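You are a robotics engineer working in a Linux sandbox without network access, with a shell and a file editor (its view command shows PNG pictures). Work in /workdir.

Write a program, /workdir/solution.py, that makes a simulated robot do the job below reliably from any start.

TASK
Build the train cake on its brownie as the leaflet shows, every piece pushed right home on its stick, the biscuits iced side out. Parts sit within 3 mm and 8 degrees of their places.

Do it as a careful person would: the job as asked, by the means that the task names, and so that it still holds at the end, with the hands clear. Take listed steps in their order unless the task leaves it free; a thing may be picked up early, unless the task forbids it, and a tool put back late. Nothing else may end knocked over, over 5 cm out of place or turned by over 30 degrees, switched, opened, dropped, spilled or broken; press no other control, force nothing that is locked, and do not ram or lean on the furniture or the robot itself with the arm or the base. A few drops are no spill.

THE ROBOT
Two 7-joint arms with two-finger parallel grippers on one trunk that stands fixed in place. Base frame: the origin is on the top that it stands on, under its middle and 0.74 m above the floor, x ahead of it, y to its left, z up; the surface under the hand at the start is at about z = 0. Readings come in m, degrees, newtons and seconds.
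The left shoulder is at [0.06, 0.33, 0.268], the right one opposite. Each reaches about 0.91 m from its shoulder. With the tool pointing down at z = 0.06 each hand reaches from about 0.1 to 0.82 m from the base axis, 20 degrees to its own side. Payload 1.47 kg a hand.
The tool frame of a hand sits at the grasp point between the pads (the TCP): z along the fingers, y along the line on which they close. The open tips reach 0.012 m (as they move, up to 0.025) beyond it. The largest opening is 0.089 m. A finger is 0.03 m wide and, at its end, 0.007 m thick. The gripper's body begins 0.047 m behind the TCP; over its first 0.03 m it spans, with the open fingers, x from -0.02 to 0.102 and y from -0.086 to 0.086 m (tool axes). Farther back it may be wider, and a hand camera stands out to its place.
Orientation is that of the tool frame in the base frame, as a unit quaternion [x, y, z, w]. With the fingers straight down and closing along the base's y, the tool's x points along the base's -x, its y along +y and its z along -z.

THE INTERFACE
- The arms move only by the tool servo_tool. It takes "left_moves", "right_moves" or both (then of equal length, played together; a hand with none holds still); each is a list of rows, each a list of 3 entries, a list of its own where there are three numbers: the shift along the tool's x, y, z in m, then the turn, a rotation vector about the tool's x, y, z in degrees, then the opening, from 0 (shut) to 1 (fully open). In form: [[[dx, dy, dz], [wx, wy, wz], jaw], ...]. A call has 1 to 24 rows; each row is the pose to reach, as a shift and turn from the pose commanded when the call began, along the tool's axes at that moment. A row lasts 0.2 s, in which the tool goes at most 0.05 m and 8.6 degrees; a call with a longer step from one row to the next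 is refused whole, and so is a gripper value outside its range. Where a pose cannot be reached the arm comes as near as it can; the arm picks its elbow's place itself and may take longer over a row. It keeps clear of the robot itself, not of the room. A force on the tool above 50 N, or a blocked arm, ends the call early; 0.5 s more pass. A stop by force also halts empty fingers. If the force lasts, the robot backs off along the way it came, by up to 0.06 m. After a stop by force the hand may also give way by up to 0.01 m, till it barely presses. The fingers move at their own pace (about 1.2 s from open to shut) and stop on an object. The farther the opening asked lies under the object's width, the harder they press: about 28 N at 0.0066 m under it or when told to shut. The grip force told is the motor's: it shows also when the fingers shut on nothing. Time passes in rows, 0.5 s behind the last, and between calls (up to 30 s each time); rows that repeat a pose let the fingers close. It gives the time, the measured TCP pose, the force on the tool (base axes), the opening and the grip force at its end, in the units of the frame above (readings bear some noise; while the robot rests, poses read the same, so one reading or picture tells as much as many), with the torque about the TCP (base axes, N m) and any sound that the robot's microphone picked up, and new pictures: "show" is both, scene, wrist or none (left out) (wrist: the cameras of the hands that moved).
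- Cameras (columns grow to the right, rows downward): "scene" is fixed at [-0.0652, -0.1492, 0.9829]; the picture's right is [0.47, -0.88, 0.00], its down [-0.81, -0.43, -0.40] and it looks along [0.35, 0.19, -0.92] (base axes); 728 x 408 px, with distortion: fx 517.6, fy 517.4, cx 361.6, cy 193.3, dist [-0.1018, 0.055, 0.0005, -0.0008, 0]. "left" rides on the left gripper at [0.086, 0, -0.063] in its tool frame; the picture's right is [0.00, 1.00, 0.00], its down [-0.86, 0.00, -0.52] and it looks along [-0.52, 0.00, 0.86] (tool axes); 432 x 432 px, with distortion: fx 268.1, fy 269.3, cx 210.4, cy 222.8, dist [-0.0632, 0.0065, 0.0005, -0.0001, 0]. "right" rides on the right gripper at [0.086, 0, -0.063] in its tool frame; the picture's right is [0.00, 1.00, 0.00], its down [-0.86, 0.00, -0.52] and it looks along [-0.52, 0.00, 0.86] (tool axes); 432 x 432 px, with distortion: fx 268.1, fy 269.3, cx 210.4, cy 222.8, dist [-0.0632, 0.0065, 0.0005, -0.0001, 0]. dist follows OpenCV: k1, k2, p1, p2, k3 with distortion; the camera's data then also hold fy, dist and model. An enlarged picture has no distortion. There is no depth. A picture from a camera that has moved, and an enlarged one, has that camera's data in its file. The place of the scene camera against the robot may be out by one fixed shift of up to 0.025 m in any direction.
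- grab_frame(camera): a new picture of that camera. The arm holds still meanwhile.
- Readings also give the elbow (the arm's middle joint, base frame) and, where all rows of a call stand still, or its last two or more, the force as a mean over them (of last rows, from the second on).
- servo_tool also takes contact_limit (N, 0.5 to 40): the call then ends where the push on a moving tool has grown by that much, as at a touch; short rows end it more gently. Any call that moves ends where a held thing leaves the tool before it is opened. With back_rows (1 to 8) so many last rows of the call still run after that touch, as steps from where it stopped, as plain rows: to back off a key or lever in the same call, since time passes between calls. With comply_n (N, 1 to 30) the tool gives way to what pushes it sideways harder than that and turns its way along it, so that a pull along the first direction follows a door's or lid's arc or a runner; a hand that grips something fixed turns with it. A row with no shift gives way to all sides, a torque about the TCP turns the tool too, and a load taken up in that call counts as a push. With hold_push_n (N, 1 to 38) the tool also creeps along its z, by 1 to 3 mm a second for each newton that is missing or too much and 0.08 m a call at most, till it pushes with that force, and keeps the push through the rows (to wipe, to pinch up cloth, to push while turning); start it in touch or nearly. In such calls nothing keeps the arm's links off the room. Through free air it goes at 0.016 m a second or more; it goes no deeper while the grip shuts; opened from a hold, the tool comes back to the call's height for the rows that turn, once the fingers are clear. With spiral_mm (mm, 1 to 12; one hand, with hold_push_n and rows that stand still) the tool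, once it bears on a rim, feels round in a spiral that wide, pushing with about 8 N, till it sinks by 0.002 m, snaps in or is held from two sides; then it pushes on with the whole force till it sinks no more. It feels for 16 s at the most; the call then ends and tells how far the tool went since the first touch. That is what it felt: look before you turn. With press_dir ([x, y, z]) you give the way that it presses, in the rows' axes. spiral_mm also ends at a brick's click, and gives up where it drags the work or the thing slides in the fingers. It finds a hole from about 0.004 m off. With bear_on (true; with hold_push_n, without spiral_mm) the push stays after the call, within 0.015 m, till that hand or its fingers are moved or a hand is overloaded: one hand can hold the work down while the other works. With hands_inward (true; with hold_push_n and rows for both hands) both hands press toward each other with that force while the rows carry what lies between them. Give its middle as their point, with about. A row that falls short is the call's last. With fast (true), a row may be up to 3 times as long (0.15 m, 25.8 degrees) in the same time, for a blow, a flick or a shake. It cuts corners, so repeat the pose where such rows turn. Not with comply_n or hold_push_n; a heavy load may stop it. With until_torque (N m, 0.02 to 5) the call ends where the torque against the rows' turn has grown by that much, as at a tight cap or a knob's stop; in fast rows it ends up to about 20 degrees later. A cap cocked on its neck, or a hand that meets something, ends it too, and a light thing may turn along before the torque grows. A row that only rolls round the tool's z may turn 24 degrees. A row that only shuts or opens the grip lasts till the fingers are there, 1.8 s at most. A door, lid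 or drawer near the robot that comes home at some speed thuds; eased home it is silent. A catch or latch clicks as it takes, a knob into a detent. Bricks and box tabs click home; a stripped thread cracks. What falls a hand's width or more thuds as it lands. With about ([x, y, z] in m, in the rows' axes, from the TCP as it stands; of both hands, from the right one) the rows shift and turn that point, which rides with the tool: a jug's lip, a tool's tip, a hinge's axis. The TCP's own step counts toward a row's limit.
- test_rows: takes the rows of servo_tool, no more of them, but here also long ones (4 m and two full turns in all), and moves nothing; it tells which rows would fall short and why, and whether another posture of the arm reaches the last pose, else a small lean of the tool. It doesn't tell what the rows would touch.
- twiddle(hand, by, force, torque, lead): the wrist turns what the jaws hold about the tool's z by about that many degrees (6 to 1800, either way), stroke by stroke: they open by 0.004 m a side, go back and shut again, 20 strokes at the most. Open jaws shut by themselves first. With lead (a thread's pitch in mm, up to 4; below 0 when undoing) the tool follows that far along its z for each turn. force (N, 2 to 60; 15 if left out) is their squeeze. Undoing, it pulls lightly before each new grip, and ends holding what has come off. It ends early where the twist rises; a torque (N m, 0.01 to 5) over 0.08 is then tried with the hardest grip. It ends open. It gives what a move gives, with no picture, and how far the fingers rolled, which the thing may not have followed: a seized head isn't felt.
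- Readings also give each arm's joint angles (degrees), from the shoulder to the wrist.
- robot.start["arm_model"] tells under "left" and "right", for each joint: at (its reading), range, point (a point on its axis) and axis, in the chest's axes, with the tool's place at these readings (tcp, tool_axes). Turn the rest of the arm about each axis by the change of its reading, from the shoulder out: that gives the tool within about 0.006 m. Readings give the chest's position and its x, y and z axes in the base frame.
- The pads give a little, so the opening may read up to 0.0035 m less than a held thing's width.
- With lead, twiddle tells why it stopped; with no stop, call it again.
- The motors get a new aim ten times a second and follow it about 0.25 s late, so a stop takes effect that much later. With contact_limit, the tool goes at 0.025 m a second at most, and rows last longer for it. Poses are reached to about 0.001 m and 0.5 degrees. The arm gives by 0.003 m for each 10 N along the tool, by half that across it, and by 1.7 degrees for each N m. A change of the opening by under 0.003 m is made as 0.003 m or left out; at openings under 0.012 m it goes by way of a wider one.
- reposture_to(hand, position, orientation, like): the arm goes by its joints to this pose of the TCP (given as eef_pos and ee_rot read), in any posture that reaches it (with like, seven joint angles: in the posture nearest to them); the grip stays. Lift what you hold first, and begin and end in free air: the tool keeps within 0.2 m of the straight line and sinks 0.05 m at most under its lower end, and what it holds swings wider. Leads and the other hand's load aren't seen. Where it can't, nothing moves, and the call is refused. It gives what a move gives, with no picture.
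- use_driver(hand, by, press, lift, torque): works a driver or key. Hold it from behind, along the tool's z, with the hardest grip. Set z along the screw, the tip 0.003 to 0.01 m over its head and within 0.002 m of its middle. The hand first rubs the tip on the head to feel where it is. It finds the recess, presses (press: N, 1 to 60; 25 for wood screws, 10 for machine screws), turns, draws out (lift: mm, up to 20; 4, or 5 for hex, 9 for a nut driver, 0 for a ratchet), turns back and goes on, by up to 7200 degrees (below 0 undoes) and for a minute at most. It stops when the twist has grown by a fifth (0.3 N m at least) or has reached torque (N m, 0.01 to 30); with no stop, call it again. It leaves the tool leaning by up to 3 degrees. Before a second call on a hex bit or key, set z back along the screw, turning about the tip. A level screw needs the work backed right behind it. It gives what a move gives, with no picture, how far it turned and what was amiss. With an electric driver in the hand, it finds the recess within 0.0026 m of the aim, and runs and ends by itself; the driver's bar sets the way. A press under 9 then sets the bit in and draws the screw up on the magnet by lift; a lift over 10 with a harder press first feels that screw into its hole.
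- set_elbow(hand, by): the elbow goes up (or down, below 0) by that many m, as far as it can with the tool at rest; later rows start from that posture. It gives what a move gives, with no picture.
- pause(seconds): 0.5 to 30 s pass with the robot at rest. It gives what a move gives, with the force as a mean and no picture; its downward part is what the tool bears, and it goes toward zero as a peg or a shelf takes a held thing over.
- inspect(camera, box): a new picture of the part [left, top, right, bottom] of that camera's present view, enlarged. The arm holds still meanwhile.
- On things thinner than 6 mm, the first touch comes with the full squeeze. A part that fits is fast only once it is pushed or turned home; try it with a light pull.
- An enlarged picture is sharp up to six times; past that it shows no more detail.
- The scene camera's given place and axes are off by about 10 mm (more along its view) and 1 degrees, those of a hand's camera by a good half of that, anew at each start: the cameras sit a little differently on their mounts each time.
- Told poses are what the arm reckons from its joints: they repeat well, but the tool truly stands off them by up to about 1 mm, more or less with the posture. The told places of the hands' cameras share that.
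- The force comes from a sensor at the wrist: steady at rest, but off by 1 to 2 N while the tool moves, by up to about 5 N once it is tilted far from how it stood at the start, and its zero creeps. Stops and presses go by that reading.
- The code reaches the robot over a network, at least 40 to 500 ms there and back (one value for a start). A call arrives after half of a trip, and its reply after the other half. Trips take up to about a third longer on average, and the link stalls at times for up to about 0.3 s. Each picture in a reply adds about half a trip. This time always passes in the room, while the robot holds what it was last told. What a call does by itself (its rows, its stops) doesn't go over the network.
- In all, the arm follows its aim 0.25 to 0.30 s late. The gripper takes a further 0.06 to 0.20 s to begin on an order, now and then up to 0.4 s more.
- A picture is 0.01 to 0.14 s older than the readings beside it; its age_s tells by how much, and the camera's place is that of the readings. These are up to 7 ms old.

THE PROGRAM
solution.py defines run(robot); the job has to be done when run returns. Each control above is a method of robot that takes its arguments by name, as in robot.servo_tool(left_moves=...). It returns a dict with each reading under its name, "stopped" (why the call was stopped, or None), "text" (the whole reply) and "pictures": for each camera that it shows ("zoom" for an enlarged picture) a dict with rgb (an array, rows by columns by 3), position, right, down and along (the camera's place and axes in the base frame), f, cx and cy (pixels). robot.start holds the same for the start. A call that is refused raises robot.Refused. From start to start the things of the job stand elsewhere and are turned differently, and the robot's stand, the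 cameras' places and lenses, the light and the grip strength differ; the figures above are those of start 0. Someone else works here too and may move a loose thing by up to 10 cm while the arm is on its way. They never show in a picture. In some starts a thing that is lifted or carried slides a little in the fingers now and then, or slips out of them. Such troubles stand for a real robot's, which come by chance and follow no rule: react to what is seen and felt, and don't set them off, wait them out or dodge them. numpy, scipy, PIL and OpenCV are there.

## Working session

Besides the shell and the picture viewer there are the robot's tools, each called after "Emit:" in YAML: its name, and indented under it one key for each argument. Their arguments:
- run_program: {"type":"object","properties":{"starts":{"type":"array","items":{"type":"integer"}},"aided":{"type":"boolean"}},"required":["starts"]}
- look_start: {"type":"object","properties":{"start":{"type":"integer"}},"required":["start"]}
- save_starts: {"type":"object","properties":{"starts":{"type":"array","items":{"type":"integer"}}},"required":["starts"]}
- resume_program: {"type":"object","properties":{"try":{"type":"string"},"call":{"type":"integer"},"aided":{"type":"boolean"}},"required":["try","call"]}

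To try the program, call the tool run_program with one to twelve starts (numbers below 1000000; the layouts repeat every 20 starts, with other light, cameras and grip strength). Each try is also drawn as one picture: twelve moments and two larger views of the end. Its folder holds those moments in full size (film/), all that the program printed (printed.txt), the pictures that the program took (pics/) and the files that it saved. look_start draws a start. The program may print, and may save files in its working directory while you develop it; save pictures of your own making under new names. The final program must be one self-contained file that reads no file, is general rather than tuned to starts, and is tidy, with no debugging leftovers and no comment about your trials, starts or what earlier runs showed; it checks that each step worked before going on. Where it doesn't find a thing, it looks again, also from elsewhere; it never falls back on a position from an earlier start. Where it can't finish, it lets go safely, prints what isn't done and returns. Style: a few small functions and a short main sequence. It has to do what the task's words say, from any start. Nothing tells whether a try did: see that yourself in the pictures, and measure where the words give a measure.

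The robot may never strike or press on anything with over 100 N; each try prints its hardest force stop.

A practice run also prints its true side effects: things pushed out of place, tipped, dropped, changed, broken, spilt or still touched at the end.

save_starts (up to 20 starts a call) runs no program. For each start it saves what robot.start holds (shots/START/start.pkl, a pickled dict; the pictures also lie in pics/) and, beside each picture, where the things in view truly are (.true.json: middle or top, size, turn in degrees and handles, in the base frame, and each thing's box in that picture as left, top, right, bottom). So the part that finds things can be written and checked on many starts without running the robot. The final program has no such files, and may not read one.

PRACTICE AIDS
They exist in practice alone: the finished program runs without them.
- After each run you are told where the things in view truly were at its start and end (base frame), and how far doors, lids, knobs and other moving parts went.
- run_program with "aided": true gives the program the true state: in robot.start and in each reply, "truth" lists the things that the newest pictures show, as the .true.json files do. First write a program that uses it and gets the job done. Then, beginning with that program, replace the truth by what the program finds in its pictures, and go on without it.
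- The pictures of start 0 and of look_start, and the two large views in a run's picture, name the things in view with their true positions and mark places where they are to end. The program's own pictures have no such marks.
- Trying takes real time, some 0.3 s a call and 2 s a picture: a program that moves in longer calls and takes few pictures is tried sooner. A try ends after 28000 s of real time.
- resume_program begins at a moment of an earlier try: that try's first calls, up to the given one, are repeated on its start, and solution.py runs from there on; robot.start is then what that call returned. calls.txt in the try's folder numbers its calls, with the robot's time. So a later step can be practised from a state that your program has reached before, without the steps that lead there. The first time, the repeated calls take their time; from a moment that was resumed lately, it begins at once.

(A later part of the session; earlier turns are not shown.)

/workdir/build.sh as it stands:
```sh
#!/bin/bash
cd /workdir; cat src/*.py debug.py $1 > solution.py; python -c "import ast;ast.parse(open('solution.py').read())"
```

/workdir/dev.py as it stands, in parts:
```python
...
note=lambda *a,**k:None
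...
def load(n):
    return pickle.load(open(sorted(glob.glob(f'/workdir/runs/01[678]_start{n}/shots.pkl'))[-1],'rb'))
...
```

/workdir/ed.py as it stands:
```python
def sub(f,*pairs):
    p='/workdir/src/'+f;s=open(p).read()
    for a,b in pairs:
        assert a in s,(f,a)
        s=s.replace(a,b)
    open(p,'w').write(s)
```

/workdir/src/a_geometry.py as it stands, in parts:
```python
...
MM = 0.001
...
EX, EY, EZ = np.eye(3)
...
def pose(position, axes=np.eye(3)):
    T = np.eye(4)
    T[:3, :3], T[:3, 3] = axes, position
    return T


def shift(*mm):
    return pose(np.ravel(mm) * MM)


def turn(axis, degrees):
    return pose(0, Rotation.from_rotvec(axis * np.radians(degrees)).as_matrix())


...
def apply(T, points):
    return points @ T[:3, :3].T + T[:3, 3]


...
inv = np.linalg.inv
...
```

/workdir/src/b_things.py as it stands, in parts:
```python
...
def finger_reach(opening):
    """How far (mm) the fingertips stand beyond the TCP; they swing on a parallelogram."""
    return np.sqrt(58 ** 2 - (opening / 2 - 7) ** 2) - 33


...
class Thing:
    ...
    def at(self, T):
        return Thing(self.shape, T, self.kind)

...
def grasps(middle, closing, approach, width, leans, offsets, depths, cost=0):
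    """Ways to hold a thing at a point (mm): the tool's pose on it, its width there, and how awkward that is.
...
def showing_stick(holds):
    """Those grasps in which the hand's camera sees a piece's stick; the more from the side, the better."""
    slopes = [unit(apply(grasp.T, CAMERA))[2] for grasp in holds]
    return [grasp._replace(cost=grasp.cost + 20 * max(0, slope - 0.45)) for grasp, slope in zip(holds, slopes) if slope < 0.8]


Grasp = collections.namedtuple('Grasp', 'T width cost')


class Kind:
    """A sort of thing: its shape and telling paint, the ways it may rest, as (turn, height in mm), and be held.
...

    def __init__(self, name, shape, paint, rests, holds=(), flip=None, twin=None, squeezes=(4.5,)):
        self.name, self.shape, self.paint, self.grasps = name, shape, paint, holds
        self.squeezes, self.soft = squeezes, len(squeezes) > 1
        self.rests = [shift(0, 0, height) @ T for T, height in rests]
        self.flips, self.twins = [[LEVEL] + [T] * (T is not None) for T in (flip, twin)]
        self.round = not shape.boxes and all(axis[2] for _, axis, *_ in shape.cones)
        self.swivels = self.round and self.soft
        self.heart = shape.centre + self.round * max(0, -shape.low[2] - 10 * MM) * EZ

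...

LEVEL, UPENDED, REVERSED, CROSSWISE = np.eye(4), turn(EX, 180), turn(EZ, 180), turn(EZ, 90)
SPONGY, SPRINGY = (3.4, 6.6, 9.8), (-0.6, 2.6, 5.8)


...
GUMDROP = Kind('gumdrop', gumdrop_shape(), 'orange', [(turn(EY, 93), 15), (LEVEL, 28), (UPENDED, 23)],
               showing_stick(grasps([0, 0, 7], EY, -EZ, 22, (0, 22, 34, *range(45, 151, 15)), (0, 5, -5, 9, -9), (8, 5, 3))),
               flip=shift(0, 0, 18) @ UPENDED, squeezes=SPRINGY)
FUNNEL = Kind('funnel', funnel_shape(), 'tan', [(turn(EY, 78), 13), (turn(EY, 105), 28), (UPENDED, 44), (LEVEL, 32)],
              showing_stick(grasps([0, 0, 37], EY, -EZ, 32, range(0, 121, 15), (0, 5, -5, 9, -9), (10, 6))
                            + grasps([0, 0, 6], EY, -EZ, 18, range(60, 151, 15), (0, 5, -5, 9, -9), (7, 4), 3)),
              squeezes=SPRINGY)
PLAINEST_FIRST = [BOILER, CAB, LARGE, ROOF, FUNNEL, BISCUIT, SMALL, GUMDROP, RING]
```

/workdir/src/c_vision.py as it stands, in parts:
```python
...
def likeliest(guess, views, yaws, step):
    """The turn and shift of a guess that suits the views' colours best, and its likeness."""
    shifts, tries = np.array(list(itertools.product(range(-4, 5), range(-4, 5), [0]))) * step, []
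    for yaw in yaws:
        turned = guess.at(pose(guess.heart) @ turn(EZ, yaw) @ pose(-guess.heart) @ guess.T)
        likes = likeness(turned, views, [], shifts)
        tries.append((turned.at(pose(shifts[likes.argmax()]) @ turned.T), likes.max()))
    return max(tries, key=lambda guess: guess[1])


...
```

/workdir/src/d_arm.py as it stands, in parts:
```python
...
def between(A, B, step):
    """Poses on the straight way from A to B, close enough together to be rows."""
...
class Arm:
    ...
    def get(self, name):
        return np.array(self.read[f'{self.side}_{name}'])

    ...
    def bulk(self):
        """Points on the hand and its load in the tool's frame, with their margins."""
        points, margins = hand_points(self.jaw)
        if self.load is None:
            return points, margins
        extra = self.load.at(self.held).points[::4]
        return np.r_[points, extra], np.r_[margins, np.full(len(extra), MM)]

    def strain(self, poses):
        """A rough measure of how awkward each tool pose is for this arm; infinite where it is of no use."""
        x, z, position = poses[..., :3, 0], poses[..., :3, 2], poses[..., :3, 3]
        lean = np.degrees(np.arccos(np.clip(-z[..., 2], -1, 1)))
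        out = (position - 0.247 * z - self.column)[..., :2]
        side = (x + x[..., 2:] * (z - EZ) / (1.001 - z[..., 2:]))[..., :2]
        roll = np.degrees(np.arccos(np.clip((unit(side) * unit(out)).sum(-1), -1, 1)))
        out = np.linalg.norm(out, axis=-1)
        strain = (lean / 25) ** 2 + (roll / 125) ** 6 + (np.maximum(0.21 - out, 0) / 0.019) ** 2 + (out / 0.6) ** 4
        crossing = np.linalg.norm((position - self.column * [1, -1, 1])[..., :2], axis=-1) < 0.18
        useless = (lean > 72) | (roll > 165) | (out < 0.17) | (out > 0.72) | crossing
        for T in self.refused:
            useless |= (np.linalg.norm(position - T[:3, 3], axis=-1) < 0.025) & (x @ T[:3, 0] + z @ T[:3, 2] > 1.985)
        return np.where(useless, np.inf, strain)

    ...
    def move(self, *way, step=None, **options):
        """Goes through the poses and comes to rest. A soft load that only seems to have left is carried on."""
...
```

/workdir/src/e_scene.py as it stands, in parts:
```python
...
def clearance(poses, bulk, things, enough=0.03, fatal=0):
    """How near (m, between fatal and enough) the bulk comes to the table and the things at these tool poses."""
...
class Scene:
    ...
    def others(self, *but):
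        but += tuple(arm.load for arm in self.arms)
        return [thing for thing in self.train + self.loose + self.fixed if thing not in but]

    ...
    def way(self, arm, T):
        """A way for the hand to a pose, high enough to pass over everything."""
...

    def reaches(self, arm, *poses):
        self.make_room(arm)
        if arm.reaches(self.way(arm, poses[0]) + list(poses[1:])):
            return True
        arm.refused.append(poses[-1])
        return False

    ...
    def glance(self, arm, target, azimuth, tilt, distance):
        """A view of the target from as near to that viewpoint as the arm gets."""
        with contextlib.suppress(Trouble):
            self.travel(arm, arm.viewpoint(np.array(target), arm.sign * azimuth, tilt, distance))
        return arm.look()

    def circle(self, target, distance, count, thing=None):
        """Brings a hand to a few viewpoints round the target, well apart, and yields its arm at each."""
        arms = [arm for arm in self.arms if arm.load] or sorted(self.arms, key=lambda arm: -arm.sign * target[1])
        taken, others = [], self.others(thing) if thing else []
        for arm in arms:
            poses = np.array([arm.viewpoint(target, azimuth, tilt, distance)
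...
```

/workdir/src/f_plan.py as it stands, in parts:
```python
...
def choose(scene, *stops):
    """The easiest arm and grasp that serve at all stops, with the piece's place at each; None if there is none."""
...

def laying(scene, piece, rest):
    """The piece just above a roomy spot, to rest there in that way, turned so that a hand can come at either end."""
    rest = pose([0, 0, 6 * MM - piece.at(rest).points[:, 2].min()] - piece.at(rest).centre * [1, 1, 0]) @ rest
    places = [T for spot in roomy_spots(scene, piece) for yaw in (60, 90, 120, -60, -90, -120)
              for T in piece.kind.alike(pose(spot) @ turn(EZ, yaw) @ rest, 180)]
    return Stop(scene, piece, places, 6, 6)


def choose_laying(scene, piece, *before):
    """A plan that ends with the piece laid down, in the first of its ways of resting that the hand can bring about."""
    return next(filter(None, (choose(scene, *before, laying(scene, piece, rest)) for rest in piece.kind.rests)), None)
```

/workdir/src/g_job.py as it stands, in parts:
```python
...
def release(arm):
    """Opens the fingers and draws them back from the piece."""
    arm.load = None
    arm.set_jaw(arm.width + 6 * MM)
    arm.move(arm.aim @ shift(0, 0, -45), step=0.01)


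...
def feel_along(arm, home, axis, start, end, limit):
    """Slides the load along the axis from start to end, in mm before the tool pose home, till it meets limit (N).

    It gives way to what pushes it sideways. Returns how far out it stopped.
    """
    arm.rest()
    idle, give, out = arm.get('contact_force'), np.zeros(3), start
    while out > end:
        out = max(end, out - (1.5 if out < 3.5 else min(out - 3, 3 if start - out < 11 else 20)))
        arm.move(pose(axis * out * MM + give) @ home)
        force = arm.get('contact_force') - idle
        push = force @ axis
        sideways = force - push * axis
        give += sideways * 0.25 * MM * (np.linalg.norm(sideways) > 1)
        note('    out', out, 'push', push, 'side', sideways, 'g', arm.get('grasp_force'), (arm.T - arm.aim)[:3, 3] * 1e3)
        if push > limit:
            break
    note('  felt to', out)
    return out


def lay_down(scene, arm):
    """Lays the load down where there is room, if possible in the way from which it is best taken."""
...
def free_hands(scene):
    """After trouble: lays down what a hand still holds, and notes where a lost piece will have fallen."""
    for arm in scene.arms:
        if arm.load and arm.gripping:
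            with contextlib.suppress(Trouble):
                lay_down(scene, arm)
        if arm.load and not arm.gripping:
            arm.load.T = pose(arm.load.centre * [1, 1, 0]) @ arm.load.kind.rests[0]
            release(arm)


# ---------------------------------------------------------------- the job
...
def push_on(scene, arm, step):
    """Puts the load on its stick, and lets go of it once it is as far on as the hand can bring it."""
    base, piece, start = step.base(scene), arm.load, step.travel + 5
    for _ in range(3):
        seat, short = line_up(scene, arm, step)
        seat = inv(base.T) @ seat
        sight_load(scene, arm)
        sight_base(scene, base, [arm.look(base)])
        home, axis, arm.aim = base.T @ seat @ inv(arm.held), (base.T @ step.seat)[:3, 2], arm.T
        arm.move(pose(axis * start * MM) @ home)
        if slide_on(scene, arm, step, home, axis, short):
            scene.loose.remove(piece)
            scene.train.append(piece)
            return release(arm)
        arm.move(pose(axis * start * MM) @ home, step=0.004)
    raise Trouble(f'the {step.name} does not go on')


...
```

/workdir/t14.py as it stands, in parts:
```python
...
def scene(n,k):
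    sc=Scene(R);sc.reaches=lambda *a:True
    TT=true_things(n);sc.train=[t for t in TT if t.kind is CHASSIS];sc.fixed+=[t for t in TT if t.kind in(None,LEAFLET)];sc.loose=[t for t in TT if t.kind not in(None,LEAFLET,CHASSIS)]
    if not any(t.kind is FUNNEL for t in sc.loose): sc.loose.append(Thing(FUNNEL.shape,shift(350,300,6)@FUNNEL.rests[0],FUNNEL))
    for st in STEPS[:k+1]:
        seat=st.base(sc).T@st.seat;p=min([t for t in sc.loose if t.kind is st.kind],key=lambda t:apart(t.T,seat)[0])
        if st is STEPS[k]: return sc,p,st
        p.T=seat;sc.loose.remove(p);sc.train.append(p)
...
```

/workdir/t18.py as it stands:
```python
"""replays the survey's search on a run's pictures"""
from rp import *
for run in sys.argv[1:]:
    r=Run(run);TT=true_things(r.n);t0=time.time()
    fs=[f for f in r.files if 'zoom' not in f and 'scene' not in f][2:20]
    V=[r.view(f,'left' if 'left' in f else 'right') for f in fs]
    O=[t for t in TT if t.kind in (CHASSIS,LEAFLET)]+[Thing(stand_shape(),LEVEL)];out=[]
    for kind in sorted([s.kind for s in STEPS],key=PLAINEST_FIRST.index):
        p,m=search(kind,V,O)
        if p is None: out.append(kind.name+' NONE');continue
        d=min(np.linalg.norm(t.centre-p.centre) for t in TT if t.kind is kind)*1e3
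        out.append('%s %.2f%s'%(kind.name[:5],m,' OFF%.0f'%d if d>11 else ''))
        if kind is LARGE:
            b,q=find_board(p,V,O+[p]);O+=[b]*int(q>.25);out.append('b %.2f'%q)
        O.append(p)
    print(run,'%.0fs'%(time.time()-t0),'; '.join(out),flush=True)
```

```bash
cd /workdir && python - <<'E'
from ed import sub
sub('b_things.py',
('''Grasp = collections.namedtuple('Grasp', 'T width cost')


class Kind:''','''def sparing(point, holds):
    """Those grasps in which the pads keep off a point (mm) of the thing."""
    places = [apply(inv(grasp.T), np.array(point) * MM) / MM for grasp in holds]
    return [grasp for grasp, (x, _, z) in zip(holds, places) if abs(x) > 15 or z > finger_reach(grasp.width / MM)]


Grasp = collections.namedtuple('Grasp', 'T width cost')
FIRM, GENTLE, SPONGY = (4.5,), (3,), (3.4, 6.6, 9.8)


class Kind:'''),
('squeezes=(4.5,)):','squeezes=FIRM):'),
('self.squeezes, self.soft = squeezes, len(squeezes) > 1','self.squeezes, self.soft, self.swivels = squeezes, squeezes is SPONGY, squeezes is GENTLE'),
('        self.swivels = self.round and self.soft\n',''),
('SPONGY, SPRINGY = (3.4, 6.6, 9.8), (-0.6, 2.6, 5.8)\n',''),
('flip=shift(0, 0, 18) @ UPENDED, squeezes=SPRINGY)','flip=shift(0, 0, 18) @ UPENDED, squeezes=GENTLE)'),
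('''              showing_stick(grasps([0, 0, 37], EY, -EZ, 32, range(0, 121, 15), (0, 5, -5, 9, -9), (10, 6))
                            + grasps([0, 0, 6], EY, -EZ, 18, range(60, 151, 15), (0, 5, -5, 9, -9), (7, 4), 3)),
              squeezes=SPRINGY)''','''              showing_stick(grasps([0, 0, 37], EY, -EZ, 31.5, range(0, 121, 15), OFFSETS, (10, 6))
                            + sparing([0, 0, 17], grasps([0, 0, 6], EY, -EZ, 18, range(60, 151, 15), OFFSETS, (7, 4), 3))),
              squeezes=GENTLE)'''),
('(0, 22, 34, *range(45, 151, 15)), (0, 5, -5, 9, -9), (8, 5, 3))','(0, 22, 34, *range(45, 151, 15)), OFFSETS, (8, 5, 3))'),
("turn(EZ, 180), turn(EZ, 90)\n","turn(EZ, 180), turn(EZ, 90)\nOFFSETS = (0, 5, -5, 9, -9)\n"))
sub('d_arm.py',
('''        crossing = np.linalg.norm((position - self.column * [1, -1, 1])[..., :2], axis=-1) < 0.18
        useless = (lean > 72) | (roll > 165) | (out < 0.17) | (out > 0.72) | crossing
''','''        berth = np.linalg.norm((position - self.column * [1, -1, 1])[..., :2], axis=-1)
        strain += (np.maximum(0.27 - berth, 0) / 0.025) ** 2
        useless = (lean > 72) | (roll > 165) | (out < 0.17) | (out > 0.72) | (berth < 0.2)
'''))
sub('e_scene.py',
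('''    def reaches(self, arm, *poses):''','''    def rise(self, arm):
        """Lifts a hand over everything, slanting outward if the robot's own body is in the way."""
        for x, y in ((0, 0), (70, 0), (0, 70 * arm.sign), (70, 70 * arm.sign)):
            T = shift(x, y, max(0, 200 - arm.aim[2, 3] / MM)) @ arm.aim
            if (x == y or clearance(between(arm.aim, T, 0.02), arm.bulk(), self.others()) > 0) and arm.reaches([T]):
                return arm.move(T)

    def reaches(self, arm, *poses):'''))
sub('f_plan.py',
('''def laying(scene, piece, rest):
    """The piece just above a roomy spot, to rest there in that way, turned so that a hand can come at either end."""''',
'''def laying(scene, piece, rest, yaws):
    """The piece just above a roomy spot, to rest there in that way, at one of the yaws."""'''),
('for yaw in (60, 90, 120, -60, -90, -120)','for yaw in yaws'),
('''    """A plan that ends with the piece laid down, in the first of its ways of resting that the hand can bring about."""
    return next(filter(None, (choose(scene, *before, laying(scene, piece, rest)) for rest in piece.kind.rests)), None)''',
'''    """A plan that ends with the piece laid down: in its usual way if it can be, and so that a hand gets at either end."""
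    ways = itertools.product(piece.kind.rests, ((90, -90), (60, 120, -60, -120)))
    return next(filter(None, (choose(scene, *before, laying(scene, piece, *way)) for way in ways)), None)'''))
sub('g_job.py',
('''        arm.move(pose(axis * out * MM + give) @ home)
        force = arm.get('contact_force') - idle
        push = force @ axis
        sideways = force - push * axis
        give += sideways * 0.25 * MM * (np.linalg.norm(sideways) > 1)
        note('    out', out, 'push', push, 'side', sideways, 'g', arm.get('grasp_force'), (arm.T - arm.aim)[:3, 3] * 1e3)
        if push > limit:''','''        for _ in range(3):
            arm.move(pose(axis * out * MM + give) @ home)
            force = arm.get('contact_force') - idle
            push = force @ axis
            sideways = force - push * axis
            give += sideways * 0.25 * MM * (np.linalg.norm(sideways) > 1)
            note('    out', out, 'push', push, 'side', sideways, 'g', arm.get('grasp_force'), (arm.T - arm.aim)[:3, 3] * 1e3)
            if push < limit or np.linalg.norm(sideways) < max(1.5, 0.5 * push):
                break
        if push > limit:'''),
('''            arm.load.T = pose(arm.load.centre * [1, 1, 0]) @ arm.load.kind.rests[0]
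            release(arm)
''','''            arm.load.T = pose(arm.load.centre * [1, 1, 0]) @ arm.load.kind.rests[0]
            release(arm)
        scene.rise(arm)
'''))
E
export OMP_NUM_THREADS=1 OPENBLAS_NUM_THREADS=1; cat t14.py; python -c "
from dev import *
print(len(FUNNEL.grasps), sum(g.width<.02 for g in FUNNEL.grasps))"
```

```text
"""planner chains from every rest: t14.py LAYOUT STEPINDEX [rests]"""
from dev import *
class R:
    start=pickle.load(open('/workdir/shots/0/start.pkl','rb'))
def scene(n,k):
    sc=Scene(R);sc.reaches=lambda *a:True
    TT=true_things(n);sc.train=[t for t in TT if t.kind is CHASSIS];sc.fixed+=[t for t in TT if t.kind in(None,LEAFLET)];sc.loose=[t for t in TT if t.kind not in(None,LEAFLET,CHASSIS)]
    if not any(t.kind is FUNNEL for t in sc.loose): sc.loose.append(Thing(FUNNEL.shape,shift(350,300,6)@FUNNEL.rests[0],FUNNEL))
    for st in STEPS[:k+1]:
        seat=st.base(sc).T@st.seat;p=min([t for t in sc.loose if t.kind is st.kind],key=lambda t:apart(t.T,seat)[0])
        if st is STEPS[k]: return sc,p,st
        p.T=seat;sc.loose.remove(p);sc.train.append(p)
def desc(plan,stops):
    g=plan.grasp;out=plan.arm.side[0]+' g%s c%.1f'%(np.round(inv(g.T)[[0,2],3]*1e3).astype(int),g.cost)
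    for s,pl in zip(stops,plan.places):
        T=pl@g.T;gi=[i for i,x in enumerate(s.grasps) if x is g][0];pi=np.argmin(abs(s.places-pl).sum((1,2)))
        out+=' (lean %.0f s%.1f c%.1f)'%(np.degrees(np.arccos(min(1,-T[2,2]))),plan.arm.strain(T),s.crowds[gi,pi])
    return out
def chain(sc,p,st):
    out=[]
    for _ in range(3):
        start=taking(sc,p)
        for short in st.shorts:
            end=seating(sc,p,st,short)
            if plan:=choose(sc,start,end): return out+['SEAT short %g '%short+desc(plan,(start,end))]
        for i,rest in enumerate(p.kind.rests):
            end=laying(sc,p,rest)
            if plan:=choose(sc,start,end): out.append('lay%d '%i+desc(plan,(start,end)));p.T=plan.places[1];break
        else: break
    return out+['FAIL']
if __name__=='__main__':
    n,k=int(sys.argv[1]),int(sys.argv[2])
    for i in (map(int,sys.argv[3:]) if len(sys.argv)>3 else range(len(STEPS[k].kind.rests))):
        for yaw in (20,130):
            sc,p,st=scene(n,k);t=time.time()
            if i>=0:
                rest=p.kind.rests[i];rest=pose([0,0,-p.at(rest).points[:,2].min()]-p.at(rest).centre*[1,1,0])@rest
                p.T=pose(roomy_spots(sc,p)[0])@turn(EZ,yaw)@rest
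            elif yaw>20: continue
            print(n,st.name,'rest',i,'yaw',yaw,' -> '.join(chain(sc,p,st)),'%.0fs'%(time.time()-t),flush=True)
184 74
```

```bash
cd /workdir && python - <<'E'
from ed import sub
sub('e_scene.py',
('''            if (x == y or clearance(between(arm.aim, T, 0.02), arm.bulk(), self.others()) > 0) and arm.reaches([T]):
                return arm.move(T)''','''            clear = x == y == 0 or clearance(between(arm.aim, T, 0.02), arm.bulk(), self.others()) > 0
            if clear and arm.reaches([T]):
                return arm.move(T)'''))
sub('g_job.py',
('''        if arm.load and arm.gripping:
            with contextlib.suppress(Trouble):
                lay_down(scene, arm)
        if arm.load and not arm.gripping:
            arm.load.T = pose(arm.load.centre * [1, 1, 0]) @ arm.load.kind.rests[0]
            release(arm)
        scene.rise(arm)
''','''        with contextlib.suppress(Trouble):
            if arm.load and arm.gripping:
                lay_down(scene, arm)
        with contextlib.suppress(Trouble):
            if arm.load and not arm.gripping:
                arm.load.T = pose(arm.load.centre * [1, 1, 0]) @ arm.load.kind.rests[0]
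                release(arm)
            scene.rise(arm)
'''))
s=open('t14.py').read()
s=s.replace("""        for i,rest in enumerate(p.kind.rests):
            end=laying(sc,p,rest)""","""        for (i,rest),yaws in itertools.product(enumerate(p.kind.rests),((90,-90),(60,120,-60,-120))):
            end=laying(sc,p,rest,yaws)""")
open('t14.py','w').write(s)
s=open('t18.py').read()
s=s.replace("for t in TT if t.kind is kind)*1e3","for t in TT+[p.at(shift(0,0,999))] if t.kind is kind)*1e3")
open('t18.py','w').write(s)
E
export OMP_NUM_THREADS=1 OPENBLAS_NUM_THREADS=1; (for n in 0 1 2 3 4 5 6 7 8 9; do python t14.py $n 11 -1; done > v/a.txt &  for n in 10 11 12 13 14 15 16 17 18 19; do python t14.py $n 11 -1; done > v/b.txt; wait); cat v/a.txt v/b.txt | cut -c1-260
```

```text
0 funnel rest -1 yaw 20 SEAT short 0 r g[21 44] c0.8 (lean 33 s3.0 c0.1) (lean 45 s3.4 c0.0) 0s
1 funnel rest -1 yaw 20 SEAT short 0 l g[27 33] c0.1 (lean 18 s0.5 c0.4) (lean 60 s6.1 c0.1) 0s
2 funnel rest -1 yaw 20 SEAT short 0 l g[17 40] c0.7 (lean 33 s2.3 c0.2) (lean 45 s3.5 c0.0) 0s
3 funnel rest -1 yaw 20 SEAT short 0 r g[21 44] c0.8 (lean 33 s3.0 c0.1) (lean 45 s3.5 c0.0) 0s
5 funnel rest -1 yaw 20 SEAT short 0 r g[21 40] c0.1 (lean 34 s3.4 c1.3) (lean 45 s3.5 c0.0) 0s
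6 funnel rest -1 yaw 20 lay0 l g[ 1 18] c3.1 (lean 15 s0.5 c0.8) (lean 12 s0.3 c0.2) -> SEAT short 0 l g[21 40] c0.1 (lean 33 s2.1 c0.0) (lean 45 s3.4 c0.0) 2s
7 funnel rest -1 yaw 20 lay0 l g[14 18] c4.4 (lean 60 s5.8 c0.0) (lean 42 s2.9 c1.9) -> SEAT short 0 l g[21 40] c0.1 (lean 33 s2.4 c0.0) (lean 45 s3.4 c0.0) 0s
9 funnel rest -1 yaw 20 SEAT short 0 l g[23 37] c1.4 (lean 23 s0.9 c0.7) (lean 60 s5.9 c0.0) 0s
10 funnel rest -1 yaw 20 SEAT short 0 l g[26 44] c0.7 (lean 33 s1.8 c0.6) (lean 45 s3.6 c0.0) 0s
11 funnel rest -1 yaw 20 SEAT short 0 l g[21 44] c0.8 (lean 22 s0.8 c0.1) (lean 45 s3.3 c0.0) 0s
13 funnel rest -1 yaw 20 SEAT short 0 l g[27 37] c0.8 (lean 25 s1.0 c0.1) (lean 60 s5.9 c0.0) 0s
14 funnel rest -1 yaw 20 SEAT short 0 l g[17 40] c0.7 (lean 33 s2.5 c0.2) (lean 45 s3.4 c0.0) 0s
15 funnel rest -1 yaw 20 SEAT short 0 l g[23 37] c1.4 (lean 23 s3.6 c0.7) (lean 60 s5.9 c0.0) 1s
18 funnel rest -1 yaw 20 SEAT short 0 r g[21 44] c0.8 (lean 34 s2.2 c0.4) (lean 45 s3.3 c0.0) 0s
19 funnel rest -1 yaw 20 SEAT short 0 l g[ 9 46] c0.7 (lean 37 s2.2 c0.4) (lean 30 s1.6 c0.0) 0sTraceback (most recent call last):
  File "/workdir/t14.py", line 35, in <module>
    sc,p,st=scene(n,k);t=time.time()
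            ~~~~~^^^^^
  File "/workdir/t14.py", line 10, in scene
    seat=st.base(sc).T@st.seat;p=min([t for t in sc.loose if t.kind is st.kind],key=lambda t:apart(t.T,seat)[0])
                                 ~~~^^^^^^^^^^^^^^^^^^^^^^^^^^^^^^^^^^^^^^^^^^^^^^^^^^^^^^^^^^^^^^^^^^^^^^^^^^^^
ValueError: min() iterable argument is empty
Traceback (most recent call last):
  File "/workdir/t14.py", line 35, in <module>
    sc,p,st=scene(n,k);t=time.time()
            ~~~~~^^^^^
  File "/workdir/t14.py", line 10, in scene
    seat=st.base(sc).T@st.seat;p=min([t for t in sc.loose if t.kind is st.kind],key=lambda t:apart(t.T,seat)[0])
                                 ~~~^^^^^^^^^^^^^^^^^^^^^^^^^^^^^^^^^^^^^^^^^^^^^^^^^^^^^^^^^^^^^^^^^^^^^^^^^^^^
ValueError: min() iterable argument is empty
Traceback (most recent call last):
  File "/workdir/t14.py", line 35, in <module>
    sc,p,st=scene(n,k);t=time.time()
            ~~~~~^^^^^
  File "/workdir/t14.py", line 10, in scene
    seat=st.base(sc).T@st.seat;p=min([t for t in sc.loose if t.kind is st.kind],key=lambda t:apart(t.T,seat)[0])
                                 ~~~^^^^^^^^^^^^^^^^^^^^^^^^^^^^^^^^^^^^^^^^^^^^^^^^^^^^^^^^^^^^^^^^^^^^^^^^^^^^
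ValueError: min() iterable argument is empty
Traceback (most recent call last):
  File "/workdir/t14.py", line 35, in <module>
    sc,p,st=scene(n,k);t=time.time()
            ~~~~~^^^^^
  File "/workdir/t14.py", line 10, in scene
    seat=st.base(sc).T@st.seat;p=min([t for t in sc.loose if t.kind is st.kind],key=lambda t:apart(t.T,seat)[0])
                                 ~~~^^^^^^^^^^^^^^^^^^^^^^^^^^^^^^^^^^^^^^^^^^^^^^^^^^^^^^^^^^^^^^^^^^^^^^^^^^^^
ValueError: min() iterable argument is empty
Traceback (most recent call last):
  File "/workdir/t14.py", line 35, in <module>
    sc,p,st=scene(n,k);t=time.time()
            ~~~~~^^^^^
  File "/workdir/t14.py", line 10, in scene
    seat=st.base(sc).T@st.seat;p=min([t for t in sc.loose if t.kind is st.kind],key=lambda t:apart(t.T,seat)[0])
                                 ~~~^^^^^^^^^^^^^^^^^^^^^^^^^^^^^^^^^^^^^^^^^^^^^^^^^^^^^^^^^^^^^^^^^^^^^^^^^^^^
ValueError: min() iterable argument is empty
```

```bash
cd /workdir && ./build.sh && python -m py_compile solution.py && rm -rf v/src_034 && cp -r src v/src_034 && export OMP_NUM_THREADS=1 OPENBLAS_NUM_THREADS=1; (nohup python t18.py 025_start{12,14,15,16,17,18,19,46,49} 024_start{1,2,3,4,5,6,7,8,9,10} > v/t18.txt 2>&1 &)
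```

```text
(no output)
```

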